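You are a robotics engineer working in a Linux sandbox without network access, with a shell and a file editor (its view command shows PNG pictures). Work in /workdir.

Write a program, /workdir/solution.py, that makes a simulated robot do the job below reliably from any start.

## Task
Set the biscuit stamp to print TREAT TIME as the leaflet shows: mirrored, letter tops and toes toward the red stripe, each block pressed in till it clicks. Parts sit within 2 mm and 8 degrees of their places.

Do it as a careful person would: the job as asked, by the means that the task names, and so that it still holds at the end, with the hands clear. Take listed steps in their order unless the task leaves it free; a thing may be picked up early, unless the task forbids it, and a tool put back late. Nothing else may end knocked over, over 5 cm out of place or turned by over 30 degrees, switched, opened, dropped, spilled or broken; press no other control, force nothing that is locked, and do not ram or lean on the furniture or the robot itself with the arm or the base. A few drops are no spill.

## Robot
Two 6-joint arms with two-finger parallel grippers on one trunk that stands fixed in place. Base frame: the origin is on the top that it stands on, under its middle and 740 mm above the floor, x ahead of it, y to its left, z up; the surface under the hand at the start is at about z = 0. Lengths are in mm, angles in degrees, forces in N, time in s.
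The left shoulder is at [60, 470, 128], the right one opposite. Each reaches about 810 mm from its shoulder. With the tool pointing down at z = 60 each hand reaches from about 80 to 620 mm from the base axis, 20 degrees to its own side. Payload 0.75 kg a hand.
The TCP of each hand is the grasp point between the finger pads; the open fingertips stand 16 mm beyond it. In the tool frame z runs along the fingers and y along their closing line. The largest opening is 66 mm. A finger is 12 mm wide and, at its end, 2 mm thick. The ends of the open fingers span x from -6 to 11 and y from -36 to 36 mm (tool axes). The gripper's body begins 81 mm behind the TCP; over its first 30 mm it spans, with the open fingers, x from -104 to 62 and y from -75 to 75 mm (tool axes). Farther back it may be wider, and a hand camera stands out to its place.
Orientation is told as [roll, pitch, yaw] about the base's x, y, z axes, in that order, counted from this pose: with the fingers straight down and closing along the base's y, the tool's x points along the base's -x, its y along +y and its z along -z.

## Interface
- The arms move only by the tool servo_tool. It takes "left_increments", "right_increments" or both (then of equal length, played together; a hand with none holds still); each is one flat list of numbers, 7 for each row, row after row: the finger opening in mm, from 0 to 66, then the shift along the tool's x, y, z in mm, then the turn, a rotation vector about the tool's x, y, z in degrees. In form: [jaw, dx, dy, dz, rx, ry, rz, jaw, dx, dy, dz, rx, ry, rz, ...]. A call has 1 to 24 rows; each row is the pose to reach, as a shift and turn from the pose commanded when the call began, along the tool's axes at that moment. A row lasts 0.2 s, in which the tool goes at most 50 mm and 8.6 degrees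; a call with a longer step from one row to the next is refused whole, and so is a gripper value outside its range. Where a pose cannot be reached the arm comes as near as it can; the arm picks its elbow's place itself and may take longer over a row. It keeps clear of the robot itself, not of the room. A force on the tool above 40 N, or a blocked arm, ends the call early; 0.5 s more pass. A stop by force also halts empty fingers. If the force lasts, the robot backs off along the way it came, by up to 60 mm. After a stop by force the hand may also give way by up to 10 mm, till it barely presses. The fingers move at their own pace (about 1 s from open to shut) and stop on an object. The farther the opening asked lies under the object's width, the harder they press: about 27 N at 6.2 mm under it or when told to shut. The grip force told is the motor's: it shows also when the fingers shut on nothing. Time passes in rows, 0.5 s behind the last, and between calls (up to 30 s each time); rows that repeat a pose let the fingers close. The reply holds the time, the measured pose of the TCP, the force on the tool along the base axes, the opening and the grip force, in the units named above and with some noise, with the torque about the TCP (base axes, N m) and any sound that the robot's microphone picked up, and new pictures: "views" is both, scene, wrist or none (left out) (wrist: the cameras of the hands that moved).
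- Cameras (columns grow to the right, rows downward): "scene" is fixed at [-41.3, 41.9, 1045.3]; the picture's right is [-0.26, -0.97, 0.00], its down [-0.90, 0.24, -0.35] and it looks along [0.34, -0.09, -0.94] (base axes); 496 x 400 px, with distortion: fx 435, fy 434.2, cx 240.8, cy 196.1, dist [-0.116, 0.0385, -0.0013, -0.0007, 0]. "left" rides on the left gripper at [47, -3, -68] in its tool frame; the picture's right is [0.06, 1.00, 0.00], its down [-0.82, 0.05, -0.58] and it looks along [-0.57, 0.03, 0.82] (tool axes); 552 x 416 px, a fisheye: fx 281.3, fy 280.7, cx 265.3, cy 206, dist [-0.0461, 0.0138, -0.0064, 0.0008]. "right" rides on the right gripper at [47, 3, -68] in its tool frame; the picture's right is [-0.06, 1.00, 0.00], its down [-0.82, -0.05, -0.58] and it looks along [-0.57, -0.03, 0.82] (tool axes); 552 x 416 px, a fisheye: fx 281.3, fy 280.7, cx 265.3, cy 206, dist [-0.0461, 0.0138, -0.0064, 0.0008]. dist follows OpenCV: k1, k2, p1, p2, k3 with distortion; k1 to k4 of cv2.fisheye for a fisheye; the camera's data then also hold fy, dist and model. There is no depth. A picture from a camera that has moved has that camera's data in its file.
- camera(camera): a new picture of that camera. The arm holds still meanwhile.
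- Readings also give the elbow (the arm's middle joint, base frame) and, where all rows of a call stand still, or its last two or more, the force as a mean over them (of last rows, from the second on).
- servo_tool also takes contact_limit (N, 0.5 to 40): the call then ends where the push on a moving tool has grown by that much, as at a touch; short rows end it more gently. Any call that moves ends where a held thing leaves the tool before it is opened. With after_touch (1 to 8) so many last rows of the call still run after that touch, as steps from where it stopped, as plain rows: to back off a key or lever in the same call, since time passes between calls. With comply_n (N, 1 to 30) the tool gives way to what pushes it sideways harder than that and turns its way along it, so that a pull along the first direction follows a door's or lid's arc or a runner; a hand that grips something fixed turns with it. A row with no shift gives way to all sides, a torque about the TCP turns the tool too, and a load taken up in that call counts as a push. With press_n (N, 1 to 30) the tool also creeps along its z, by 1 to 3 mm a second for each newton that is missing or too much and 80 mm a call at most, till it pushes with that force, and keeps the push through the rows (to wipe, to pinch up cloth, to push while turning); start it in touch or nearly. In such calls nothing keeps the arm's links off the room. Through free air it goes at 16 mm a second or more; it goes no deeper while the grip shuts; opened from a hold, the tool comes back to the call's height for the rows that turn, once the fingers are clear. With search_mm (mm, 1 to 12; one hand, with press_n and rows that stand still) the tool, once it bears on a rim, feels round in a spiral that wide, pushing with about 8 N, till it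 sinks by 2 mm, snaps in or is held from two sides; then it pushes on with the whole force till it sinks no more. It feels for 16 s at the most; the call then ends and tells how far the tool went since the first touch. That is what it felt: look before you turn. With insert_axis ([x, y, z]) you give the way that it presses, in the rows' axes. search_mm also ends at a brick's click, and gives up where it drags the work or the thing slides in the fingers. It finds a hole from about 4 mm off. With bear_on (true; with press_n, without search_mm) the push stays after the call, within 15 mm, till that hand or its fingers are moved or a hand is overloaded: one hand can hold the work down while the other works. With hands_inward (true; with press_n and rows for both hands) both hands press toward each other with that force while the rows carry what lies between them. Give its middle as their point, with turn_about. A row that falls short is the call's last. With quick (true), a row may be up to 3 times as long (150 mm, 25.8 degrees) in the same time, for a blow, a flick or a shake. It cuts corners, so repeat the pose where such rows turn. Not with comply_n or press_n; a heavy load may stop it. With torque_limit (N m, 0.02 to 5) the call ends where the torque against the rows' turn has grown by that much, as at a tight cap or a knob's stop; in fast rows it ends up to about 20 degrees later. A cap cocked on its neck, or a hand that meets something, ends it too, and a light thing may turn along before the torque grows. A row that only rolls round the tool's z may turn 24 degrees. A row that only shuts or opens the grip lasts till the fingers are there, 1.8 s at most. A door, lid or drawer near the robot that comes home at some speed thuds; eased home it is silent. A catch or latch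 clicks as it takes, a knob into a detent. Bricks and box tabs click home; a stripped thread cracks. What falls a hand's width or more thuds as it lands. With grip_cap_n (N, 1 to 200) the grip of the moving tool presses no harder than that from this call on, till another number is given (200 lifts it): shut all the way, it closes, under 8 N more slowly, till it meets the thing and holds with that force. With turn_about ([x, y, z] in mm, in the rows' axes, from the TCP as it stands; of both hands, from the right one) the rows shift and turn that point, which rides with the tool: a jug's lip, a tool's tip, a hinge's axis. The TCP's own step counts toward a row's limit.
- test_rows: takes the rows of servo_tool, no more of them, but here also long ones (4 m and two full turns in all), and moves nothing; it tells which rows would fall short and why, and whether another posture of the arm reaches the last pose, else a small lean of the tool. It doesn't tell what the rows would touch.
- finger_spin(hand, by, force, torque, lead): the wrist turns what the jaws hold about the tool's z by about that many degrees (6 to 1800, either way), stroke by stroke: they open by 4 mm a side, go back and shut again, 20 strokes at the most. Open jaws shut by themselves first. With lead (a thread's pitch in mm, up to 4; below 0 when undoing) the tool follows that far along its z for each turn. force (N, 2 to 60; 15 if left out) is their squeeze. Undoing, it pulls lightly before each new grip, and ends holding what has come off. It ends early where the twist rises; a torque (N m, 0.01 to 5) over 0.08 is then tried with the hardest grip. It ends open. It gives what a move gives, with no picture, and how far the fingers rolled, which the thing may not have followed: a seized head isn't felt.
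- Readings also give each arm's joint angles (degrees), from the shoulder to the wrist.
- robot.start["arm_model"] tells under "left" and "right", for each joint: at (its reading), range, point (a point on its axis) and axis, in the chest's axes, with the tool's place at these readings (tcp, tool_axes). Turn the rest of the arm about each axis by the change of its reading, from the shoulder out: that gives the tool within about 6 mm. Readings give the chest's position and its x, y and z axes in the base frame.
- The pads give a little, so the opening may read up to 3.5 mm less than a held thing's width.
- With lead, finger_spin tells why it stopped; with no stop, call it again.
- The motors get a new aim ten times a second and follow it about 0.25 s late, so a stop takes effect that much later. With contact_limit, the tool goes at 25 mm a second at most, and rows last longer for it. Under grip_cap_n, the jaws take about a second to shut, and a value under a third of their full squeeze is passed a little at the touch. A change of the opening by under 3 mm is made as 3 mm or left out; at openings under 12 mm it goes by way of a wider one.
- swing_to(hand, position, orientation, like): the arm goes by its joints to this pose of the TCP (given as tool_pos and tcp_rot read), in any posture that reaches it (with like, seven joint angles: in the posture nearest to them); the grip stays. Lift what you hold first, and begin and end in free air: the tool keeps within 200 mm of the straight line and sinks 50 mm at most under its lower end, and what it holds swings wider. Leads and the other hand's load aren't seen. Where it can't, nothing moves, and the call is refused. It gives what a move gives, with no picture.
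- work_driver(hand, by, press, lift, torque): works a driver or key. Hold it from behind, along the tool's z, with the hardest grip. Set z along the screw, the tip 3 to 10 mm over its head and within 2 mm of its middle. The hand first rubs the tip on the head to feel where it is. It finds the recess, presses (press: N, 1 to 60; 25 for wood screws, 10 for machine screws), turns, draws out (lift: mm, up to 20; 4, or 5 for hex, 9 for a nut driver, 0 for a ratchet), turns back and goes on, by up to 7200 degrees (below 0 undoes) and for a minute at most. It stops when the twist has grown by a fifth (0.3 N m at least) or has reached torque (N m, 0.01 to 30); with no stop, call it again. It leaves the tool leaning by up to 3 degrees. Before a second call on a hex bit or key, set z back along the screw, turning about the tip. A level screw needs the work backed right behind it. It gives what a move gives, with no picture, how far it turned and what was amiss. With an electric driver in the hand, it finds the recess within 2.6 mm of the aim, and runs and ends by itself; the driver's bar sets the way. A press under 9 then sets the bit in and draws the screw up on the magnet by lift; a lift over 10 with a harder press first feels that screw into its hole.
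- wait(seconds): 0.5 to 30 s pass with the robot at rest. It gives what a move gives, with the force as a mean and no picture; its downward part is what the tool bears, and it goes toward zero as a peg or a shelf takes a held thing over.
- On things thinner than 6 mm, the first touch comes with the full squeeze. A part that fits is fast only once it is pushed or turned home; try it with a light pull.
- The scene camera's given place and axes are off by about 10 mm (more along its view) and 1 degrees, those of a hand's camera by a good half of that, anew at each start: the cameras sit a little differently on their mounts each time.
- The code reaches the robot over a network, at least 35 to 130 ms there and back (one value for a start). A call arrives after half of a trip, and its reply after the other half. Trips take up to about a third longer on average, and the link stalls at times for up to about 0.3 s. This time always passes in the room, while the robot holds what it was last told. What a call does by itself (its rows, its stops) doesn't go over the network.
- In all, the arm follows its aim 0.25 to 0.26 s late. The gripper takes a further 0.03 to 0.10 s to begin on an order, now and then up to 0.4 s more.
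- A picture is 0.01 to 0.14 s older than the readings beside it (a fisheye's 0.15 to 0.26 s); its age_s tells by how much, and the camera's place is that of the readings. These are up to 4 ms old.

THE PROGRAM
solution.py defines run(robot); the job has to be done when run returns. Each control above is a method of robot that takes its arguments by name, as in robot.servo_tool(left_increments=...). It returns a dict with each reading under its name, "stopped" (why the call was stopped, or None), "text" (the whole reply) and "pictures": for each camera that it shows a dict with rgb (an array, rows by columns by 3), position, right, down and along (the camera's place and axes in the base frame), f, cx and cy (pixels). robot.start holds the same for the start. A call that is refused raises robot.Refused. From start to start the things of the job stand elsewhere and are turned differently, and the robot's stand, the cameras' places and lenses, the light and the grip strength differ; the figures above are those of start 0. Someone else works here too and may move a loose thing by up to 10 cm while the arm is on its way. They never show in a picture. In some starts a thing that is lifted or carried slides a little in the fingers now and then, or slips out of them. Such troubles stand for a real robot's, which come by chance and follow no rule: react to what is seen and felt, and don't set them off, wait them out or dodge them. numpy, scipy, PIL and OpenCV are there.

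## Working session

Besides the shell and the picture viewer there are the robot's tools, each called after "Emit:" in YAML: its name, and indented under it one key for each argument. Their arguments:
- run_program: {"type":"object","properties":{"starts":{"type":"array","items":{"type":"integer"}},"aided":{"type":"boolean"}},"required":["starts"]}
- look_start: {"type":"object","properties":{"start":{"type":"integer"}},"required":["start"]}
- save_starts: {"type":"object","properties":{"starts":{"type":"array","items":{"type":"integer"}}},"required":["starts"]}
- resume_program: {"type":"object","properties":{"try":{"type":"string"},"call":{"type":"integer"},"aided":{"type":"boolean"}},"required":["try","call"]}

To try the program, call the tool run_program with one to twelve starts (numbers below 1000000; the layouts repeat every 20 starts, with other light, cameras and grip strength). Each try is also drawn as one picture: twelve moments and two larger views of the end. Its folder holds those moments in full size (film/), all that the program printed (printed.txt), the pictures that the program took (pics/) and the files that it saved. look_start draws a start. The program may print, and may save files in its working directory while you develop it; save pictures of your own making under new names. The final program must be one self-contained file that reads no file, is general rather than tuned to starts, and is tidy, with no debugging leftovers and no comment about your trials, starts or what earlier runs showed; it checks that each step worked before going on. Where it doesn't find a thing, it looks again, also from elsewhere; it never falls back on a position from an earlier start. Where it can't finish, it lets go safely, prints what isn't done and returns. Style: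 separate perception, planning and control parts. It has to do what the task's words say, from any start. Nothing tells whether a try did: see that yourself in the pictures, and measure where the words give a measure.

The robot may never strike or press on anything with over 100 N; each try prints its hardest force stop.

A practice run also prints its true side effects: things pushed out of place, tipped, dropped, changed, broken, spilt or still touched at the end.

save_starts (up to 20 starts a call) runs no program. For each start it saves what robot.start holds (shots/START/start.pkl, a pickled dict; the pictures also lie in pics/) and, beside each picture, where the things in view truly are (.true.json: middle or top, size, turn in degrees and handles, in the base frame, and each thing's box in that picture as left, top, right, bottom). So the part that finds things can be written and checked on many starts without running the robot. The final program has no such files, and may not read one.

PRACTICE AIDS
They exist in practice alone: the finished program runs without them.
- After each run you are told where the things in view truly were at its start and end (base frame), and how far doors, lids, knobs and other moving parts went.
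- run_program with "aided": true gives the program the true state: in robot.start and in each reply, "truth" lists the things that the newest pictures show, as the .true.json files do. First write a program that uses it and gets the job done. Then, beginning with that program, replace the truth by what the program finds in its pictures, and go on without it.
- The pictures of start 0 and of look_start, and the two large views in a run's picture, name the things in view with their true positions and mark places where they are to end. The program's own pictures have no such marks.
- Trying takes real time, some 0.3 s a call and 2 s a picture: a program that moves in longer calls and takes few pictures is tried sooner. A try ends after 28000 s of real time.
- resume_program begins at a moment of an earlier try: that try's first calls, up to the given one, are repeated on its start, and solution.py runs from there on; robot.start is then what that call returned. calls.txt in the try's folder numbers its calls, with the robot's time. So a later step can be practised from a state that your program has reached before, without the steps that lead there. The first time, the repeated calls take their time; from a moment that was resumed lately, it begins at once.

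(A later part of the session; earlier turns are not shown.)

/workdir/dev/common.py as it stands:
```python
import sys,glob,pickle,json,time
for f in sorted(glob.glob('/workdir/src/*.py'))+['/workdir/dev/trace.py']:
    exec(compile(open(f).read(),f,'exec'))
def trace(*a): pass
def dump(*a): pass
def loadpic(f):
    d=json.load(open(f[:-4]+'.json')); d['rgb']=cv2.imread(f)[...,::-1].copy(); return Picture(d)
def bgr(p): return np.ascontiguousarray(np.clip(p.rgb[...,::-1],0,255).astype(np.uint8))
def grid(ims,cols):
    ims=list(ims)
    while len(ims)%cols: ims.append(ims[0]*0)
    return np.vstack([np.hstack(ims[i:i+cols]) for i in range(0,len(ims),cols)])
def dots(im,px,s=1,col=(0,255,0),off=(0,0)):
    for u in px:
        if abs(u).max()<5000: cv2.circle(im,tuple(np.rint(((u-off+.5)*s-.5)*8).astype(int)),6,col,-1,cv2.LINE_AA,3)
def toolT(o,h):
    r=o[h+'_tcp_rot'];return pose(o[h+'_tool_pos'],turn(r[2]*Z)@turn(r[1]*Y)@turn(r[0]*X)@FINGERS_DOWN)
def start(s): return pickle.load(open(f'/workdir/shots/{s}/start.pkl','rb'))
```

Emit:
run_program:
  starts: [60,61,62,63,64,65,67,68,69,70,71,74]

```text
start 60: the program ran to its end; ended at 1078 s after 687 calls; force stops 0; side effects: none; picture: runs/021_start60/film.png
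truly, at the start (base frame, mm): type block middle [446.0, -52.0, 21.0], turned -149.0 degrees; type block middle [403.0, 10.0, 21.0], turned 113.0 degrees; type block middle [394.0, -268.0, 21.0], turned 1.0 degrees; type block middle [367.0, 103.0, 21.0], turned 33.0 degrees; type block middle [180.0, 254.0, 21.0], turned 111.0 degrees; type block middle [200.0, -301.0, 21.0], turned -86.0 degrees; type block middle [201.0, -91.0, 21.0], turned -170.0 degrees; type block middle [150.0, -158.0, 12.0], turned -176.0 degrees; type block middle [330.0, -329.0, 21.0], turned -27.0 degrees; type block middle [418.0, 92.0, 21.0], turned 159.0 degrees; type block middle [434.0, -153.0, 21.0], turned 45.0 degrees; type block middle [344.0, -29.0, 21.0], turned 177.0 degrees; stamp bar middle [283.0, -20.0, 28.0], turned -90.0 degrees; stamp parts board middle [335.0, -20.0, 10.0], turned -90.0 degrees; stamp leaflet middle [625.0, -243.0, 133.0], turned -88.0 degrees; carton leaflet middle [681.0, 310.0, 133.0], turned 90.0 degrees
truly, at the end (base frame, mm): type block middle [283.0, -120.0, 49.0], turned -90.0 degrees; type block middle [283.0, -66.0, 49.0], turned -91.0 degrees; type block middle [283.0, 42.0, 49.0], turned -90.0 degrees; type block middle [283.0, 24.0, 49.0], turned 90.0 degrees; type block middle [283.0, -30.0, 49.0], turned -90.0 degrees; type block middle [283.0, -12.0, 49.0], turned -90.0 degrees; type block middle [283.0, -102.0, 49.0], turned -91.0 degrees; type block middle [283.0, -48.0, 49.0], turned -90.0 degrees; type block middle [284.0, 60.0, 49.0], turned -90.0 degrees; type block middle [283.0, -84.0, 49.0], turned -90.0 degrees; type block middle [283.0, 6.0, 49.0], turned -90.0 degrees; type block middle [284.0, 78.0, 49.0], turned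 -90.0 degrees
The stamp is set.

start 61: the program ran to its end; ended at 1030 s after 670 calls; force stops 0; side effects: none; picture: runs/021_start61/film.png
truly, at the start (base frame, mm): type block middle [289.0, -164.0, 21.0], turned -3.0 degrees; type block middle [403.0, 106.0, 21.0], turned -140.0 degrees; type block middle [255.0, -345.0, 21.0], turned 55.0 degrees; type block middle [403.0, -47.0, 21.0], turned 96.0 degrees; type block middle [143.0, 162.0, 21.0], turned 50.0 degrees; type block middle [204.0, -238.0, 21.0], turned 41.0 degrees; type block middle [154.0, -10.0, 21.0], turned 49.0 degrees; type block middle [142.0, -241.0, 21.0], turned -134.0 degrees; type block middle [295.0, -332.0, 21.0], turned -4.0 degrees; type block middle [288.0, -89.0, 21.0], turned 19.0 degrees; type block middle [396.0, 11.0, 21.0], turned -25.0 degrees; type block middle [375.0, -92.0, 21.0], turned 153.0 degrees; stamp parts board middle [285.0, -70.0, 10.0], turned -90.0 degrees; stamp bar middle [233.0, -70.0, 28.0], turned -90.0 degrees; stamp leaflet middle [568.0, -187.0, 133.0], turned -90.0 degrees; carton leaflet middle [631.0, 260.0, 133.0], turned 90.0 degrees
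truly, at the end (base frame, mm): type block middle [232.0, 28.0, 49.0], turned -90.0 degrees; type block middle [232.0, 10.0, 49.0], turned -90.0 degrees; type block middle [232.0, -8.0, 49.0], turned -90.0 degrees; type block middle [232.0, -26.0, 49.0], turned -90.0 degrees; type block middle [232.0, -80.0, 49.0], turned -90.0 degrees; type block middle [232.0, -62.0, 49.0], turned 90.0 degrees; type block middle [232.0, -152.0, 49.0], turned -90.0 degrees; type block middle [232.0, -98.0, 49.0], turned -90.0 degrees; type block middle [232.0, -116.0, 49.0], turned -90.0 degrees; type block middle [232.0, -134.0, 49.0], turned -90.0 degrees; type block middle [232.0, -44.0, 49.0], turned -90.0 degrees; type block middle [232.0, -170.0, 49.0], turned -90.0 degrees; stamp bar middle [232.0, -71.0, 28.0], turned -90.0 degrees
The stamp is set.

start 62: the program ran to its end; ended at 1276 s after 857 calls; force stops 0; side effects: none; picture: runs/021_start62/film.png
truly, at the start (base frame, mm): type block middle [401.0, -26.0, 21.0], turned 106.0 degrees; type block middle [259.0, 229.0, 21.0], turned -92.0 degrees; type block middle [230.0, -282.0, 21.0], turned -41.0 degrees; type block middle [338.0, 74.0, 21.0], turned -164.0 degrees; type block middle [164.0, 174.0, 21.0], turned 138.0 degrees; type block middle [84.0, -111.0, 9.0], turned -23.0 degrees; type block middle [140.0, -4.0, 21.0], turned -86.0 degrees; type block middle [182.0, -127.0, 21.0], turned 111.0 degrees; type block middle [358.0, -227.0, 21.0], turned 100.0 degrees; type block middle [298.0, 52.0, 21.0], turned 175.0 degrees; type block middle [321.0, -62.0, 21.0], turned 40.0 degrees; type block middle [399.0, 205.0, 21.0], turned 90.0 degrees; stamp bar middle [233.0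, 30.0, 28.0], turned -90.0 degrees; stamp parts board middle [285.0, 30.0, 10.0], turned -90.0 degrees; stamp leaflet middle [611.0, -86.0, 133.0], turned -96.0 degrees; carton leaflet middle [631.0, 360.0, 133.0], turned 90.0 degrees
truly, at the end (base frame, mm): type block middle [232.0, -68.0, 49.0], turned -90.0 degrees; type block middle [232.0, 112.0, 49.0], turned -90.0 degrees; type block middle [232.0, 94.0, 49.0], turned -91.0 degrees; type block middle [232.0, 76.0, 49.0], turned -91.0 degrees; type block middle [232.0, 58.0, 49.0], turned -90.0 degrees; type block middle [232.0, 40.0, 49.0], turned 90.0 degrees; type block middle [232.0, -50.0, 49.0], turned -90.0 degrees; type block middle [232.0, 4.0, 49.0], turned -90.0 degrees; type block middle [232.0, -14.0, 49.0], turned -90.0 degrees; type block middle [232.0, -32.0, 49.0], turned -91.0 degrees; type block middle [232.0, 22.0, 49.0], turned -90.0 degrees; type block middle [232.0, 130.0, 49.0], turned -90.0 degrees
Trying again: the block didn't click into its pocket.
Trying again: the block didn't click into its pocket.
Trying again: the block didn't click into its pocket.
Trying again: the block didn't go into its pocket.
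Trying again: the block didn't go into its pocket.
The stamp is set.

start 63: the program ran to its end; ended at 1142 s after 727 calls; force stops 0; side effects: none; picture: runs/021_start63/film.png
truly, at the start (base frame, mm): type block middle [334.0, 22.0, 21.0], turned 130.0 degrees; type block middle [415.0, 197.0, 21.0], turned 53.0 degrees; type block middle [296.0, -278.0, 21.0], turned -16.0 degrees; type block middle [381.0, -108.0, 21.0], turned 22.0 degrees; type block middle [255.0, 178.0, 21.0], turned 11.0 degrees; type block middle [188.0, -295.0, 21.0], turned 83.0 degrees; type block middle [153.0, 140.0, 12.0], turned -155.0 degrees; type block middle [248.0, -309.0, 21.0], turned 157.0 degrees; type block middle [405.0, -326.0, 21.0], turned -76.0 degrees; type block middle [408.0, -11.0, 21.0], turned -27.0 degrees; type block middle [426.0, -67.0, 21.0], turned 65.0 degrees; type block middle [454.0, 107.0, 21.0], turned 176.0 degrees; stamp bar middle [283.0, -20.0, 28.0], turned -90.0 degrees; stamp parts board middle [335.0, -20.0, 10.0], turned -90.0 degrees; stamp leaflet middle [659.0, -140.0, 133.0], turned -83.0 degrees; carton leaflet middle [681.0, 310.0, 133.0], turned 90.0 degrees
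truly, at the end (base frame, mm): type block middle [282.0, -120.0, 49.0], turned -90.0 degrees; type block middle [282.0, 60.0, 49.0], turned -90.0 degrees; type block middle [282.0, 42.0, 49.0], turned -90.0 degrees; type block middle [282.0, 24.0, 49.0], turned -90.0 degrees; type block middle [282.0, -30.0, 49.0], turned -90.0 degrees; type block middle [282.0, -12.0, 49.0], turned 90.0 degrees; type block middle [282.0, 6.0, 49.0], turned -90.0 degrees; type block middle [282.0, -48.0, 49.0], turned -90.0 degrees; type block middle [282.0, -66.0, 49.0], turned -90.0 degrees; type block middle [282.0, -84.0, 49.0], turned -89.0 degrees; type block middle [282.0, -102.0, 49.0], turned -89.0 degrees; type block middle [282.0, 78.0, 49.0], turned -90.0 degrees
Trying again: the left arm was stopped on its way.
The stamp is set.

start 64: the program ran to its end; ended at 945 s after 604 calls; force stops 0; side effects: none; picture: runs/021_start64/film.png
truly, at the start (base frame, mm): type block middle [419.0, -80.0, 21.0], turned -44.0 degrees; type block middle [337.0, 137.0, 21.0], turned -35.0 degrees; type block middle [238.0, -373.0, 21.0], turned 174.0 degrees; type block middle [280.0, 89.0, 21.0], turned -160.0 degrees; type block middle [160.0, -168.0, 21.0], turned 26.0 degrees; type block middle [176.0, -372.0, 21.0], turned -54.0 degrees; type block middle [176.0, 33.0, 21.0], turned -113.0 degrees; type block middle [106.0, -287.0, 13.0], turned 160.0 degrees; type block middle [411.0, -310.0, 21.0], turned -14.0 degrees; type block middle [342.0, -96.0, 21.0], turned 95.0 degrees; type block middle [356.0, 29.0, 21.0], turned -140.0 degrees; type block middle [411.0, -124.0, 21.0], turned 76.0 degrees; stamp leaflet middle [572.0, -182.0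, 133.0], turned -94.0 degrees; stamp parts board middle [285.0, -70.0, 10.0], turned -90.0 degrees; stamp bar middle [233.0, -70.0, 28.0], turned -90.0 degrees
truly, at the end (base frame, mm): type block middle [232.0, -170.0, 49.0], turned -90.0 degrees; type block middle [232.0, 10.0, 49.0], turned -91.0 degrees; type block middle [232.0, -8.0, 49.0], turned -90.0 degrees; type block middle [232.0, -26.0, 49.0], turned -91.0 degrees; type block middle [232.0, -80.0, 49.0], turned -90.0 degrees; type block middle [232.0, -62.0, 49.0], turned 90.0 degrees; type block middle [232.0, -152.0, 49.0], turned -90.0 degrees; type block middle [232.0, -98.0, 49.0], turned -90.0 degrees; type block middle [232.0, -116.0, 49.0], turned -90.0 degrees; type block middle [232.0, -134.0, 49.0], turned -90.0 degrees; type block middle [232.0, -44.0, 49.0], turned -90.0 degrees; type block middle [232.0, 28.0, 49.0], turned -90.0 degrees; stamp bar middle [232.0, -71.0, 28.0], turned -90.0 degrees
The stamp is set.

start 65: the program ran to its end; ended at 105 s after 51 calls; force stops 0; side effects: none; picture: runs/021_start65/film.png
truly, at the start (base frame, mm): type block middle [293.0, -99.0, 21.0], turned 51.0 degrees; type block middle [380.0, 172.0, 21.0], turned 43.0 degrees; type block middle [382.0, -227.0, 21.0], turned 68.0 degrees; type block middle [369.0, -39.0, 21.0], turned -51.0 degrees; type block middle [150.0, 50.0, 21.0], turned -151.0 degrees; type block middle [134.0, -85.0, 21.0], turned 84.0 degrees; type block middle [178.0, -27.0, 21.0], turned 89.0 degrees; type block middle [154.0, -256.0, 21.0], turned 6.0 degrees; type block middle [252.0, -228.0, 21.0], turned 134.0 degrees; type block middle [338.0, -79.0, 21.0], turned 109.0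 degrees; type block middle [406.0, 28.0, 21.0], turned -166.0 degrees; type block middle [327.0, 14.0, 21.0], turned 163.0 degrees; stamp parts board middle [285.0, 30.0, 10.0], turned -90.0 degrees; stamp bar middle [233.0, 30.0, 28.0], turned -90.0 degrees; stamp leaflet middle [612.0, -93.0, 133.0], turned -91.0 degrees; carton leaflet middle [631.0, 360.0, 133.0], turned 90.0 degrees
truly, at the end (base frame, mm): type block middle [293.0, -99.0, 21.0], turned 51.0 degrees; type block middle [380.0, 172.0, 21.0], turned 43.0 degrees; type block middle [382.0, -227.0, 21.0], turned 68.0 degrees; type block middle [369.0, -39.0, 21.0], turned -51.0 degrees; type block middle [150.0, 50.0, 21.0], turned -151.0 degrees; type block middle [134.0, -85.0, 21.0], turned 84.0 degrees; type block middle [178.0, -27.0, 21.0], turned 89.0 degrees; type block middle [154.0, -256.0, 21.0], turned 6.0 degrees; type block middle [252.0, -228.0, 21.0], turned 134.0 degrees; type block middle [338.0, -79.0, 21.0], turned 109.0 degrees; type block middle [406.0, 28.0, 21.0], turned -166.0 degrees; type block middle [327.0, 14.0, 21.0], turned 163.0 degrees
Giving up: the stamp bar wasn't found.
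Not done: the right block hasn't clicked into pocket 1 (paw), 2 (E), 3 (M), 4 (I), 5 (T), 6 (bone), 7 (T), 8 (A), 9 (E), 10 (R), 11 (T), 12 (paw).

start 67: the program ran to its end; ended at 1042 s after 657 calls; force stops 0; side effects: none; picture: runs/021_start67/film.png
truly, at the start (base frame, mm): type block middle [406.0, 8.0, 21.0], turned -135.0 degrees; type block middle [290.0, -167.0, 21.0], turned 74.0 degrees; type block middle [328.0, -383.0, 21.0], turned -62.0 degrees; type block middle [352.0, 126.0, 21.0], turned -95.0 degrees; type block middle [175.0, -47.0, 21.0], turned -133.0 degrees; type block middle [144.0, -343.0, 21.0], turned 144.0 degrees; type block middle [190.0, 230.0, 21.0], turned 29.0 degrees; type block middle [201.0, -340.0, 21.0], turned 145.0 degrees; type block middle [374.0, -344.0, 21.0], turned 117.0 degrees; type block middle [361.0, -214.0, 21.0], turned 9.0 degrees; type block middle [353.0, 38.0, 21.0], turned -140.0 degrees; type block middle [380.0, -37.0, 21.0], turned -141.0 degrees; stamp bar middle [233.0, -70.0, 28.0], turned -90.0 degrees; stamp parts board middle [285.0, -70.0, 10.0], turned -90.0 degrees; stamp leaflet middle [560.0, -179.0, 133.0], turned -89.0 degrees; carton leaflet middle [631.0, 260.0, 133.0], turned 90.0 degrees
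truly, at the end (base frame, mm): type block middle [232.0, -170.0, 49.0], turned -90.0 degrees; type block middle [232.0, 10.0, 49.0], turned -90.0 degrees; type block middle [232.0, -8.0, 49.0], turned -90.0 degrees; type block middle [232.0, -26.0, 49.0], turned -90.0 degrees; type block middle [232.0, -152.0, 49.0], turned -90.0 degrees; type block middle [232.0, -62.0, 49.0], turned 90.0 degrees; type block middle [232.0, -44.0, 49.0], turned -90.0 degrees; type block middle [232.0, -98.0, 49.0], turned -90.0 degrees; type block middle [232.0, -116.0, 49.0], turned -90.0 degrees; type block middle [232.0, -134.0, 49.0], turned -90.0 degrees; type block middle [232.0, -80.0, 49.0], turned -90.0 degrees; type block middle [232.0, 28.0, 49.0], turned -90.0 degrees; stamp bar middle [232.0, -71.0, 28.0], turned -90.0 degrees
The stamp is set.

start 68: the program ran to its end; ended at 937 s after 572 calls; force stops 0; side effects: none; picture: runs/021_start68/film.png
truly, at the start (base frame, mm): type block middle [308.0, -86.0, 21.0], turned 108.0 degrees; type block middle [295.0, 71.0, 21.0], turned -108.0 degrees; type block middle [238.0, -282.0, 21.0], turned -66.0 degrees; type block middle [235.0, 61.0, 21.0], turned -144.0 degrees; type block middle [81.0, 255.0, 21.0], turned 140.0 degrees; type block middle [80.0, -172.0, 21.0], turned -168.0 degrees; type block middle [102.0, 182.0, 21.0], turned -119.0 degrees; type block middle [112.0, 79.0, 21.0], turned -134.0 degrees; type block middle [335.0, -252.0, 21.0], turned -50.0 degrees; type block middle [264.0, 120.0, 21.0], turned 15.0 degrees; type block middle [315.0, -5.0, 21.0], turned -111.0 degrees; type block middle [212.0, 195.0, 21.0], turned -91.0 degrees; stamp leaflet middle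 [543.0, -102.0, 133.0], turned -95.0 degrees; stamp parts board middle [235.0, 30.0, 10.0], turned -90.0 degrees; stamp bar middle [183.0, 30.0, 28.0], turned -90.0 degrees; carton leaflet middle [581.0, 360.0, 133.0], turned 90.0 degrees
truly, at the end (base frame, mm): type block middle [182.0, -69.0, 49.0], turned -90.0 degrees; type block middle [182.0, -15.0, 49.0], turned -91.0 degrees; type block middle [183.0, 93.0, 49.0], turned -91.0 degrees; type block middle [183.0, 75.0, 49.0], turned -91.0 degrees; type block middle [182.0, -51.0, 49.0], turned -91.0 degrees; type block middle [183.0, 39.0, 49.0], turned 90.0 degrees; type block middle [183.0, 21.0, 49.0], turned -91.0 degrees; type block middle [182.0, 3.0, 49.0], turned -90.0 degrees; type block middle [183.0, 111.0, 49.0], turned -90.0 degrees; type block middle [182.0, -33.0, 49.0], turned -91.0 degrees; type block middle [183.0, 57.0, 49.0], turned -91.0 degrees; type block middle [183.0, 129.0, 49.0], turned -91.0 degrees; carton leaflet middle [581.0, 360.0, 133.0], turned 90.0 degrees
The stamp is set.

start 69: the program ran to its end; ended at 981 s after 647 calls; force stops 0; side effects: none; picture: runs/021_start69/film.png
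truly, at the start (base frame, mm): type block middle [315.0, -144.0, 21.0], turned 49.0 degrees; type block middle [324.0, 27.0, 21.0], turned -166.0 degrees; type block middle [257.0, -384.0, 21.0], turned -75.0 degrees; type block middle [402.0, 4.0, 21.0], turned -80.0 degrees; type block middle [182.0, 115.0, 21.0], turned 72.0 degrees; type block middle [186.0, -407.0, 12.0], turned -93.0 degrees; type block middle [151.0, 172.0, 21.0], turned -125.0 degrees; type block middle [182.0, 61.0, 21.0], turned -2.0 degrees; type block middle [317.0, -345.0, 21.0], turned -127.0 degrees; type block middle [306.0, -19.0, 21.0], turned -56.0 degrees; type block middle [358.0, -119.0, 21.0], turned 134.0 degrees; type block middle [383.0, -56.0, 21.0], turned -110.0 degrees; stamp bar middle [233.0, -70.0, 28.0], turned -90.0 degrees; stamp parts board middle [285.0, -70.0, 10.0], turned -90.0 degrees; stamp leaflet middle [578.0, -274.0, 133.0], turned -92.0 degrees; carton leaflet middle [631.0, 260.0, 133.0], turned 90.0 degrees
truly, at the end (base frame, mm): type block middle [232.0, -169.0, 49.0], turned -91.0 degrees; type block middle [233.0, 11.0, 49.0], turned -90.0 degrees; type block middle [233.0, -7.0, 49.0], turned -90.0 degrees; type block middle [233.0, -25.0, 49.0], turned -90.0 degrees; type block middle [232.0, -79.0, 49.0], turned -91.0 degrees; type block middle [233.0, -61.0, 49.0], turned -90.0 degrees; type block middle [233.0, -43.0, 49.0], turned -90.0 degrees; type block middle [232.0, -97.0, 49.0], turned -90.0 degrees; type block middle [232.0, -115.0, 49.0], turned -90.0 degrees; type block middle [232.0, -133.0, 49.0], turned -90.0 degrees; type block middle [232.0, -151.0, 49.0], turned -90.0 degrees; type block middle [233.0, 29.0, 49.0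], turned -90.0 degrees; stamp leaflet middle [578.0, -274.0, 133.0], turned -92.0 degrees; stamp bar middle [233.0, -70.0, 28.0], turned -90.0 degrees
The stamp is set.

start 70: the program ran to its end; ended at 1020 s after 666 calls; force stops 0; side effects: none; picture: runs/021_start70/film.png
truly, at the start (base frame, mm): type block middle [417.0, 181.0, 21.0], turned -42.0 degrees; type block middle [354.0, 33.0, 21.0], turned -157.0 degrees; type block middle [377.0, -252.0, 21.0], turned 43.0 degrees; type block middle [442.0, -19.0, 21.0], turned 98.0 degrees; type block middle [209.0, 42.0, 21.0], turned 15.0 degrees; type block middle [251.0, -235.0, 21.0], turned -23.0 degrees; type block middle [270.0, 284.0, 21.0], turned -50.0 degrees; type block middle [214.0, -182.0, 21.0], turned 66.0 degrees; type block middle [314.0, -288.0, 21.0], turned -131.0 degrees; type block middle [363.0, 230.0, 21.0], turned 177.0 degrees; type block middle [400.0, 3.0, 21.0], turned -107.0 degrees; type block middle [371.0, 189.0, 21.0], turned 121.0 degrees; stamp bar middle [283.0, 30.0, 28.0], turned -90.0 degrees; stamp parts board middle [335.0, 30.0, 10.0], turned -90.0 degrees; stamp leaflet middle [612.0, -101.0, 133.0], turned -90.0 degrees; carton leaflet middle [681.0, 360.0, 133.0], turned 90.0 degrees
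truly, at the end (base frame, mm): type block middle [282.0, -68.0, 49.0], turned -90.0 degrees; type block middle [282.0, 112.0, 49.0], turned -90.0 degrees; type block middle [282.0, 94.0, 49.0], turned -90.0 degrees; type block middle [282.0, 76.0, 49.0], turned 90.0 degrees; type block middle [282.0, -50.0, 49.0], turned -91.0 degrees; type block middle [282.0, 40.0, 49.0], turned -90.0 degrees; type block middle [282.0, 58.0, 49.0], turned -90.0 degrees; type block middle [282.0, 4.0, 49.0], turned -90.0 degrees; type block middle [282.0, -14.0, 49.0], turned -90.0 degrees; type block middle [282.0, -32.0, 49.0], turned -89.0 degrees; type block middle [282.0, 22.0, 49.0], turned -90.0 degrees; type block middle [282.0, 130.0, 49.0], turned -90.0 degrees
The stamp is set.

start 71: the program ran to its end; ended at 1261 s after 825 calls; force stops 0; side effects: none; picture: runs/021_start71/film.png
truly, at the start (base frame, mm): type block middle [366.0, -168.0, 21.0], turned 57.0 degrees; type block middle [367.0, -51.0, 21.0], turned 92.0 degrees; type block middle [245.0, -259.0, 21.0], turned 104.0 degrees; type block middle [400.0, 56.0, 21.0], turned -166.0 degrees; type block middle [103.0, 218.0, 12.0], turned -167.0 degrees; type block middle [149.0, -226.0, 21.0], turned 148.0 degrees; type block middle [162.0, 108.0, 21.0], turned 82.0 degrees; type block middle [140.0, -86.0, 21.0], turned 101.0 degrees; type block middle [364.0, -228.0, 21.0], turned -174.0 degrees; type block middle [261.0, -131.0, 21.0], turned 155.0 degrees; type block middle [381.0, -100.0, 21.0], turned -64.0 degrees; type block middle [383.0, 132.0, 21.0], turned -143.0 degrees; stamp bar middle [233.0, 30.0, 28.0], turned -90.0 degrees; stamp parts board middle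 [285.0, 30.0, 10.0], turned -90.0 degrees; stamp leaflet middle [605.0, -126.0, 133.0], turned -95.0 degrees; carton leaflet middle [631.0, 360.0, 133.0], turned 90.0 degrees
truly, at the end (base frame, mm): type block middle [232.0, -69.0, 49.0], turned -90.0 degrees; type block middle [232.0, -15.0, 49.0], turned -90.0 degrees; type block middle [232.0, 93.0, 49.0], turned -90.0 degrees; type block middle [232.0, 75.0, 49.0], turned -90.0 degrees; type block middle [152.0, 91.0, 24.0], turned -88.0 degrees; type block middle [232.0, 39.0, 49.0], turned 90.0 degrees; type block middle [232.0, 57.0, 49.0], turned -90.0 degrees; type block middle [232.0, 3.0, 49.0], turned -90.0 degrees; type block middle [232.0, 111.0, 49.0], turned -90.0 degrees; type block middle [232.0, -33.0, 49.0], turned -90.0 degrees; type block middle [232.0, -51.0, 49.0], turned -90.0 degrees; type block middle [232.0, 129.0, 49.0], turned -90.0 degrees
Trying again: the left arm was stopped on its way.
Not done: the right block hasn't clicked into pocket 7 (T).

start 74: the program ran to its end; ended at 1286 s after 819 calls; force stops 0; side effects: none; picture: runs/021_start74/film.png
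truly, at the start (base frame, mm): type block middle [344.0, -111.0, 21.0], turned 34.0 degrees; type block middle [418.0, 19.0, 21.0], turned 50.0 degrees; type block middle [422.0, -299.0, 21.0], turned 108.0 degrees; type block middle [400.0, 152.0, 21.0], turned 0.0 degrees; type block middle [192.0, 247.0, 21.0], turned -63.0 degrees; type block middle [207.0, 77.0, 21.0], turned -79.0 degrees; type block middle [221.0, 27.0, 21.0], turned 113.0 degrees; type block middle [228.0, -151.0, 21.0], turned -125.0 degrees; type block middle [331.0, -319.0, 21.0], turned 151.0 degrees; type block middle [353.0, 39.0, 21.0], turned -123.0 degrees; type block middle [357.0, -29.0, 21.0], turned -60.0 degrees; type block middle [362.0, 88.0, 21.0], turned 127.0 degrees; stamp bar middle [283.0, -20.0, 28.0], turned -90.0 degrees; stamp parts board middle [335.0, -20.0, 10.0], turned -90.0 degrees; stamp leaflet middle [640.0, -200.0, 133.0], turned -82.0 degrees; carton leaflet middle [681.0, 310.0, 133.0], turned 90.0 degrees
truly, at the end (base frame, mm): type block middle [282.0, -120.0, 49.0], turned -90.0 degrees; type block middle [282.0, 60.0, 49.0], turned -90.0 degrees; type block middle [282.0, 42.0, 49.0], turned -90.0 degrees; type block middle [282.0, 24.0, 49.0], turned 90.0 degrees; type block middle [282.0, 6.0, 49.0], turned -90.0 degrees; type block middle [282.0, -12.0, 49.0], turned 90.0 degrees; type block middle [282.0, -102.0, 49.0], turned -90.0 degrees; type block middle [282.0, -48.0, 49.0], turned -90.0 degrees; type block middle [282.0, -66.0, 49.0], turned -90.0 degrees; type block middle [282.0, -84.0, 49.0], turned -90.0 degrees; type block middle [282.0, -30.0, 49.0], turned -90.0 degrees; type block middle [282.0, 78.0, 49.0], turned -90.0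 degrees
The stamp is set.
```

```bash
cd /workdir && cat runs/021_start65/out.txt | cut -c1-200 | head -60; cat dev/trace.py | head -120
```

```text
14 calview left [-73.26  74.4    5.73  -5.13   1.03  -5.57] 0.16 38
20 calview left [-14.73  -3.62   5.66  -1.53   1.     7.43] 0.05 14
23 calview left [ 39.78 -15.32  -5.54   2.56  -2.77  11.36] 0.04 11
27 calview left [-15.17  12.45   0.3    0.5    1.41   8.38] 0.08 24
34 calview left [ 66.35 -83.39   1.89  -2.04   0.03  -5.31] 0.35 96
39 calview left [-19.72 -22.73  -3.47  -2.03  -2.1    7.73] 0.72 308
42 calview left [-3.96  1.6   2.04 -0.15 -5.05  0.38] 0.72 213
46 calview left [ 2.11 -1.26  0.63  3.65 -2.19  0.1 ] 0.71 277
48 calview left [-0.01 -1.81  0.05  0.12  0.01  0.07] 0.71 302
53 calview left [-0.21 -0.89 -0.4  -1.06 -0.03  0.05] 0.71 238
56 calview left [ 0.21 -0.71 -0.49 -0.79 -0.23  0.02] 0.72 165
61 calview left [ 0.42 -0.48 -0.81 -0.33 -0.22  0.27] 0.73 254
64 calview left [ 0.16 -0.02  0.36  0.65 -0.14 -0.18] 0.71 271
64 misfit 0.52
64 cal left [-0.    0.16 -0.48  2.29 -1.13 -2.66 -0.34 -0.1   0.03] [226.91  24.67  43.  ] 89.42
76 calview right [ 9.09 27.15  1.05 -0.96 -5.32 -1.08] 0.3 130
79 calview right [ 16.22 -31.11  13.77  -1.03  -2.72  -1.37] 0.22 89
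82 calview right [ 1.84 25.07  5.06  0.7  -2.95 -2.07] 0.3 122
84 calview right [ 9.05 21.42  7.69  4.53 -0.57 -1.98] 0.31 131
89 calview right [  2.64  20.26 -14.67  -2.73  -1.12  -2.29] 0.35 129
93 calview right [ 22.32 -34.57   8.34  -0.14  -0.62  -2.64] 0.16 33
97 calview right [  8.2   28.12   0.82 -11.35  -1.91  -1.93] 0.33 139
101 calview right [10.95 -0.27  4.56  1.38 -1.15 -2.03] 0.72 271


import pickle as _pk, time as _tm, os as _os
_S=dict(t=0,n=0,cpu=_tm.process_time())
def lp(*a):
    with open('out.txt','a') as f: print(f"{_S['t']:.0f}",*[np.round(x,2) if isinstance(x,(np.ndarray,float,np.floating)) else x for x in a],file=f)
def dump(tag,obj):
    with open('trace.pkl','ab') as f: _pk.dump((tag,obj),f)
def _shot(tag,p,frame,text):
    _os.makedirs('dbg',exist_ok=True); r=70; s=2
    fr=inverse(p.frame)@frame; c=np.clip(np.rint(p.project(fr[:3,3])).astype(int),0,p.size-1)
    im=cv2.copyMakeBorder(np.clip(p.rgb[...,::-1],0,255).astype(np.uint8),r,r,r,r,0)[c[1]:c[1]+2*r,c[0]:c[0]+2*r]
    im=cv2.resize(im,None,fx=s,fy=s,interpolation=cv2.INTER_CUBIC); ol,cr=BLOCK_EDGES.seen_from(fr); px=p.project(carry(fr,BLOCK_EDGES.points))
    for m,col in((ol,(0,255,0)),(cr,(255,0,0))):
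        for u in px[m]: cv2.circle(im,tuple(int(v) for v in np.rint(((u-c+r+.5)*s-.5)*8)),5,col,-1,cv2.LINE_AA,3)
    cv2.putText(im,f"{_S['t']:.0f} {tag} {text}",(2,12),0,.42,(0,255,255)); _S['k']=_S.get('k',0)+1
    cv2.imwrite(f"dbg/{_S['k']:04d}_{tag}.jpg",im)
def _pack(o):
    return {k:v for k,v in o.__dict__.items() if k!='sighted'}
def trace(kind,*a):
    if kind=='call':
        arm,aims,opt=a; _S['t']=arm.reply['t']
        r={k:v for k,v in arm.reply.items() if k not in('pictures','truth')}
        dump('call',dict(hand=arm.hand,aims=np.array(aims),opt=opt,reply=r,joints=arm.joints,cal=arm.calibration.values,mount=arm.calibration.seen_mount,pics=list(arm.reply.get('pictures',{}))))
        if r['stopped'] or r.get('heard'): lp('   !',r['stopped'],r.get('heard'),r.get(f'the {arm.hand} tool went since the first touch',''))
    elif kind=='start': dump('start',{k:v if k!='pictures' else {h:dict(d,rgb=np.zeros((4,4,3))) for h,d in v.items()} for k,v in a[0].items()})
    elif kind=='state':
        j=a[0]; w=j.world
        if _S['t']>2200 or _S.get('tr',0)>12 or _os.path.exists('/workdir/STOP'): raise Trouble('dev abort')
        arms=[dict({k:v for k,v in m.__dict__.items() if k not in('robot','reply','kinematics','calibration')},cal=(m.calibration.values,m.calibration.seen_mount)) for m in j.arms]
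        dump('state',dict(t=_S['t'],arms=arms,world={k:v for k,v in w.__dict__.items() if k!='blocks'},blocks=[_pack(b) for b in w.blocks],held=j.held and _pack(j.held),
            grasp=j.grasp and (j.arms.index(j.grasp.arm),j.grasp.hold,j.grasp.width,j.grasp.cramped),unparked=[j.arms.index(m) for m in j.unparked],rest={k:v for k,v in j.__dict__.items() if k not in('robot','arms','world','held','grasp','unparked')}))
        lp('--',len(w.filled),'set',sum(b.sure for b in w.blocks),'sure',sum(not b.sure for b in w.blocks),'unsure','held' if j.held else '','cpu',round(_tm.process_time()-_S['cpu']))
    elif kind=='glyph':
        p,b,found=a; e=unit((inverse(b.frame)@p.frame)[:3,3])
        if e[2]>.55: lp('  glyph',found,[(round(float(x),2),n,int(t)) for x,n,t in getattr(read_glyph,'matches',[])[:2]],'e',e[2])
    elif kind=='identify':
        p,f,spot=a; lp('  identify',spot[:2],rest_of(f.frame),f.frame[:3,3],f.rating,'whole',shows_whole(p,f.frame[:3,3])); _shot('id',p,f.frame,f'{rest_of(f.frame)} {f.rating:.2f}')
    elif kind=='refit':
        p,f,fr=a; lp('  refit',f.frame[:3,3],'moved',f.frame[:3,3]-fr[:3,3],angle_between(f.frame,fr),'rating',f.rating,f.support); _shot('refit',p,f.frame,f'{f.rating:.2f} {f.support:.2f}')
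    elif kind=='held':
        p,f,h=a; lp('  held',f.frame[:3,3],'moved',f.frame[:3,3]-h[:3,3],turn_vector(f.frame[:3,:3]@h[:3,:3].T),'rating',f.rating,f.support); _shot('held',p,p.tool@f.frame,f'{f.rating:.2f} {f.support:.2f}')
    elif kind=='bar':
        p,f,b=a; lp('  bar',untwist(inverse(b)@p.frame@f.frame),f.support,f.count,'marks',getattr(f,'marks',0),'rating',round(f.rating))
    elif kind=='seat':
        p,fr,i,found,cl=a; lp('SEAT',i,ROW[i],found,[(round(float(x),2),n,int(t)) for x,n,t in getattr(read_glyph,'matches',[])[:2]],'clicked',cl); _shot('seat',p,fr,f'{i} {found} {cl}')
    elif kind=='at':
        m,T=a; lp('  at',m.tool[:3,3]-T[:3,3],angle_between(m.tool,T),'F',m.force,'op',m.opening,m.reply[m.hand+'_grasp_force'])
    elif kind=='dip':
        m,T=a; lp('  dip',(inverse(T)@m.tool)[:3,3]*[1,1,-1],'F',m.force,'clicked',m.clicked)
    elif kind=='mark':
        if a[0] is not None and a[1] is not None: lp('  mark',a[0]-a[1])
    elif kind=='plan':
        b,g=a; T=g.tool(b.frame); lp('PLAN',g.arm.hand,rest_of(b.frame),b.glyph,b.position,'width',g.width,'lean',round(np.degrees(np.arcsin(T[2,0]))),'yaw',round(heading(T[:3,1])-90),'att',b.attempts,'cramped',g.cramped)
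    elif kind=='setdown':
        s=a[0]; lp(' SETDOWN',rest_of(s.frame),s.frame[:3,3],'lean',round(np.degrees(np.arcsin(s.tool[2,0]))),'yaw',round(heading(s.tool[:3,1])-90),'onward',s.onward,'cost',s.cost)
    else: lp(kind,*a); _S['tr']=_S.get('tr',0)+(kind=='TROUBLE')
np.set_printoptions(precision=2,suppress=True,linewidth=170)
def restore(robot,run,t):
    L=[]
    with open(f'/workdir/runs/{run}/trace.pkl','rb') as f:
        while True:
            try: L.append(_pk.load(f))
            except EOFError: break
    d=min((o for k,o in L if k=='state'),key=lambda o:abs(o['t']-t))
    class R: start=[o for k,o in L if k=='start'][0]
    dump('start',R.start)
    j=Job(R); j.robot=robot
    def blk(b):
        o=Block(b['frame']); o.__dict__.update(b); return o
    for m,s in zip(j.arms,d['arms']):
        m.calibration.values,m.calibration.seen_mount=s.pop('cal'); m.__dict__.update(s); m.robot=robot
    j.world.__dict__.update(d['world']); j.world.blocks=[blk(b) for b in d['blocks']]; j.held=d['held'] and blk(d['held'])
    j.grasp=d['grasp'] and Grasp(j.arms[d['grasp'][0]],*d['grasp'][1:]); j.unparked=[j.arms[i] for i in d['unparked']]; j.__dict__.update(d['rest']); _S['t']=d['t']
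    return j
```

View /workdir/runs/021_start65/film.png

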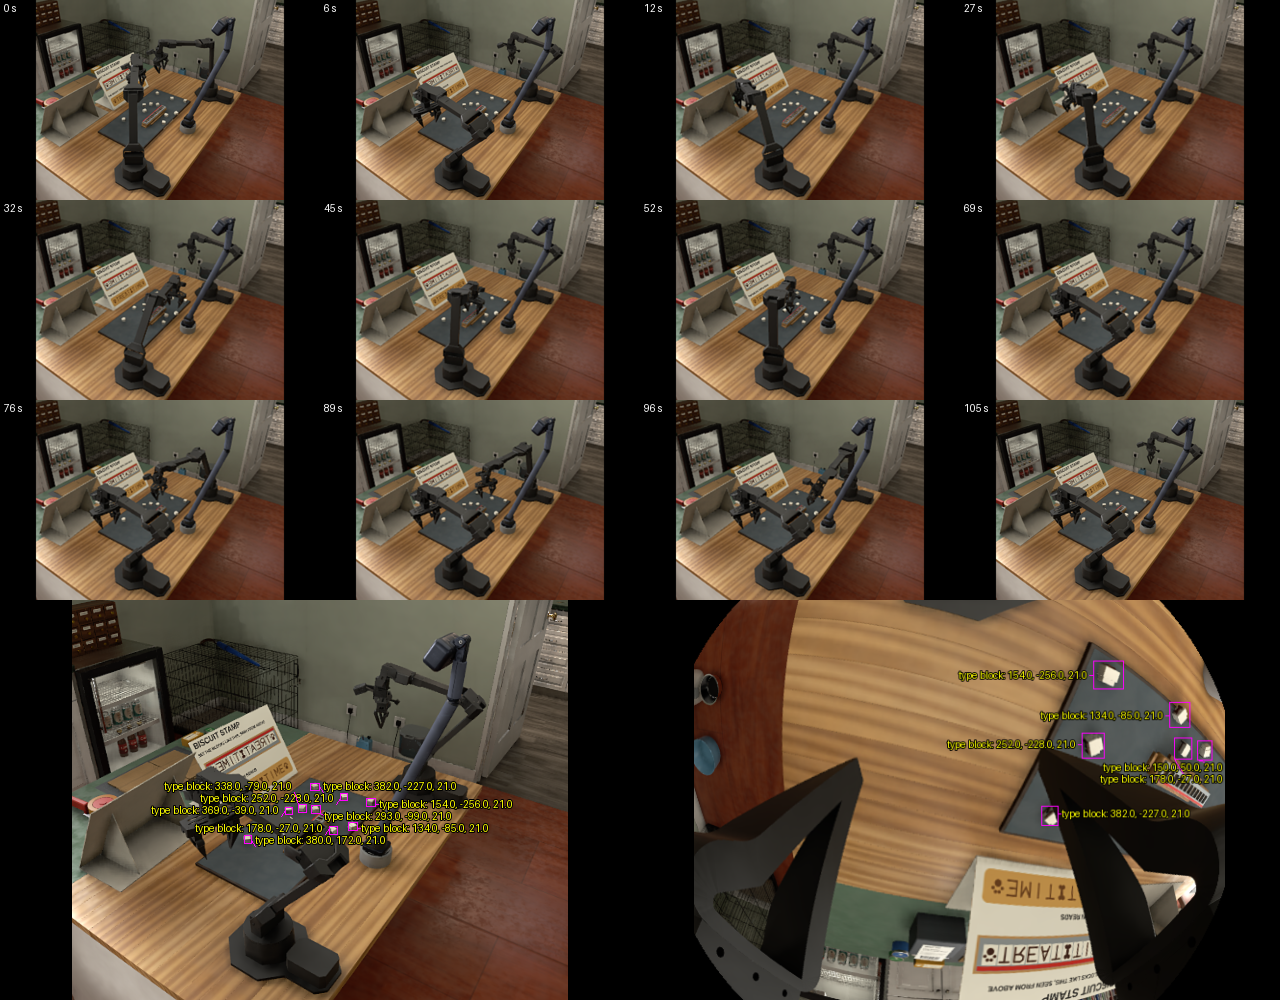

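```bash
cd /workdir && ls runs/021_start65/pics | head -8; cat dev/ld.py; ls shots/5 shots/5/pics; python - <<'E'
import cv2,glob
f=sorted(glob.glob('/workdir/runs/021_start65/pics/*scene.png'))
print(f)
im=cv2.imread(f[-1]); cv2.imwrite('/workdir/v/a.png',cv2.resize(im,None,fx=2,fy=2,interpolation=cv2.INTER_CUBIC))
E
```

```text
000_left.json
000_left.png
000_right.json
000_right.png
000_scene.json
000_scene.png
004_scene.json
004_scene.png
exec(open('/workdir/dev/common.py').read())
import os
def load_trace(run):
    L=[]
    with open(f'/workdir/runs/{run}/trace.pkl','rb') as f:
        while True:
            try: L.append(pickle.load(f))
            except EOFError: break
    return L
def run_pics(run,final=True):
    """pictures of a run with the calibrated frames"""
    L=load_trace(run); s=int(run.split('start')[1].split('_')[0])
    st=start(s) if s<20 else [d for t,d in L if t=='start'][0]
    calls=[d for t,d in L if t=='call' and d['pics']]
    out=[]
    for h in('left','right'):
        fs=sorted(glob.glob(f'/workdir/runs/{run}/pics/*_{h}.png'),key=lambda f:int(os.path.basename(f).split('_')[0]))[1:]
        cs=[c for c in calls if h in c['pics']]
        k=Kinematics(st,h)
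        for f,c in zip(fs,cs):
            cal=Calibration(k,(cs[-1] if final else c)['mount']); cal.values=(cs[-1] if final else c)['cal']
            p=loadpic(f); p.name=os.path.basename(f)[:-4]; p.hand=h; p.joints=c['joints']; p.frame=cal.camera(p.joints); p.tool=k.forward(p.joints+cal.offsets); p.opening=c['reply'][h+'_opening']; p.call=c; p.mount=cal.mount()
            cover_fingers(p,cal.mount(),p.opening); out.append(p)
    return sorted(out,key=lambda p:int(p.name.split('_')[0]))
def crop(p,centre,r,s):
    c=np.rint(centre).astype(int); im=cv2.copyMakeBorder(bgr(p),r,r,r,r,0)
    c=np.clip(c,0,p.size-1)
    return cv2.resize(im[c[1]:c[1]+2*r,c[0]:c[0]+2*r],None,fx=s,fy=s,interpolation=cv2.INTER_CUBIC),c-r
def saved_pics(f='/workdir/v/pics013.pkl'):
    out=[]
    for d in pickle.load(open(f,'rb')):
        p=Picture.__new__(Picture); p.__dict__.update(d)
        if 'held' in d: h=Fit(None); h.__dict__.update(d['held']); p.held=h
        out.append(p)
    return out
def wake(p):
    p.rgb=p.rgb.astype(np.float32); p.smooth=cv2.GaussianBlur(p.rgb,(0,0),.7); return p
shots/5:
pics
start.pkl

shots/5/pics:
000_left.json
000_left.png
000_left.true.json
000_right.json
000_right.png
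000_right.true.json
000_scene.json
000_scene.png
000_scene.true.json
['/workdir/runs/021_start65/pics/000_scene.png', '/workdir/runs/021_start65/pics/004_scene.png']
```

View /workdir/v/a.png

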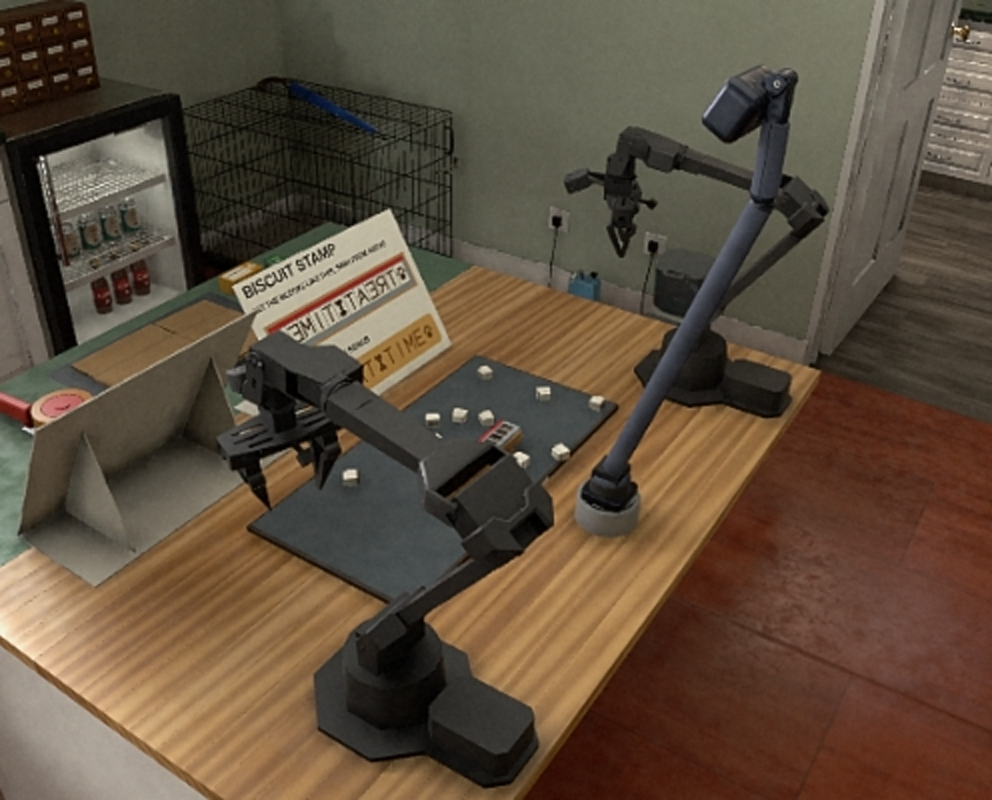

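Emit:
save_starts:
  starts: [100,101,102,103,104,105,106,107,108,109,110,111,112,113,114,115,116,117,118,119]

```text
shots/100: start.pkl, pics/000_scene.true.json, pics/000_right.true.json, pics/000_left.true.json
shots/101: start.pkl, pics/000_scene.true.json, pics/000_right.true.json, pics/000_left.true.json
shots/102: start.pkl, pics/000_scene.true.json, pics/000_right.true.json, pics/000_left.true.json
shots/103: start.pkl, pics/000_scene.true.json, pics/000_right.true.json, pics/000_left.true.json
shots/104: start.pkl, pics/000_scene.true.json, pics/000_right.true.json, pics/000_left.true.json
shots/105: start.pkl, pics/000_scene.true.json, pics/000_right.true.json, pics/000_left.true.json
shots/106: start.pkl, pics/000_scene.true.json, pics/000_right.true.json, pics/000_left.true.json
shots/107: start.pkl, pics/000_scene.true.json, pics/000_right.true.json, pics/000_left.true.json
shots/108: start.pkl, pics/000_scene.true.json, pics/000_right.true.json, pics/000_left.true.json
shots/109: start.pkl, pics/000_scene.true.json, pics/000_right.true.json, pics/000_left.true.json
shots/110: start.pkl, pics/000_scene.true.json, pics/000_right.true.json, pics/000_left.true.json
shots/111: start.pkl, pics/000_scene.true.json, pics/000_right.true.json, pics/000_left.true.json
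shots/112: start.pkl, pics/000_scene.true.json, pics/000_right.true.json, pics/000_left.true.json
shots/113: start.pkl, pics/000_scene.true.json, pics/000_right.true.json, pics/000_left.true.json
shots/114: start.pkl, pics/000_scene.true.json, pics/000_right.true.json, pics/000_left.true.json
shots/115: start.pkl, pics/000_scene.true.json, pics/000_right.true.json, pics/000_left.true.json
shots/116: start.pkl, pics/000_scene.true.json, pics/000_right.true.json, pics/000_left.true.json
shots/117: start.pkl, pics/000_scene.true.json, pics/000_right.true.json, pics/000_left.true.json
shots/118: start.pkl, pics/000_scene.true.json, pics/000_right.true.json, pics/000_left.true.json
shots/119: start.pkl, pics/000_scene.true.json, pics/000_right.true.json, pics/000_left.true.json
```

Emit:
save_starts:
  starts: [120,121,122,123,124,125,126,127,128,129,130,131,132,133,134,135,136,137,138,139]

```text
shots/120: start.pkl, pics/000_scene.true.json, pics/000_right.true.json, pics/000_left.true.json
shots/121: start.pkl, pics/000_scene.true.json, pics/000_right.true.json, pics/000_left.true.json
shots/122: start.pkl, pics/000_scene.true.json, pics/000_right.true.json, pics/000_left.true.json
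shots/123: start.pkl, pics/000_scene.true.json, pics/000_right.true.json, pics/000_left.true.json
shots/124: start.pkl, pics/000_scene.true.json, pics/000_right.true.json, pics/000_left.true.json
shots/125: start.pkl, pics/000_scene.true.json, pics/000_right.true.json, pics/000_left.true.json
shots/126: start.pkl, pics/000_scene.true.json, pics/000_right.true.json, pics/000_left.true.json
shots/127: start.pkl, pics/000_scene.true.json, pics/000_right.true.json, pics/000_left.true.json
shots/128: start.pkl, pics/000_scene.true.json, pics/000_right.true.json, pics/000_left.true.json
shots/129: start.pkl, pics/000_scene.true.json, pics/000_right.true.json, pics/000_left.true.json
shots/130: start.pkl, pics/000_scene.true.json, pics/000_right.true.json, pics/000_left.true.json
shots/131: start.pkl, pics/000_scene.true.json, pics/000_right.true.json, pics/000_left.true.json
shots/132: start.pkl, pics/000_scene.true.json, pics/000_right.true.json, pics/000_left.true.json
shots/133: start.pkl, pics/000_scene.true.json, pics/000_right.true.json, pics/000_left.true.json
shots/134: start.pkl, pics/000_scene.true.json, pics/000_right.true.json, pics/000_left.true.json
shots/135: start.pkl, pics/000_scene.true.json, pics/000_right.true.json, pics/000_left.true.json
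shots/136: start.pkl, pics/000_scene.true.json, pics/000_right.true.json, pics/000_left.true.json
shots/137: start.pkl, pics/000_scene.true.json, pics/000_right.true.json, pics/000_left.true.json
shots/138: start.pkl, pics/000_scene.true.json, pics/000_right.true.json, pics/000_left.true.json
shots/139: start.pkl, pics/000_scene.true.json, pics/000_right.true.json, pics/000_left.true.json
```

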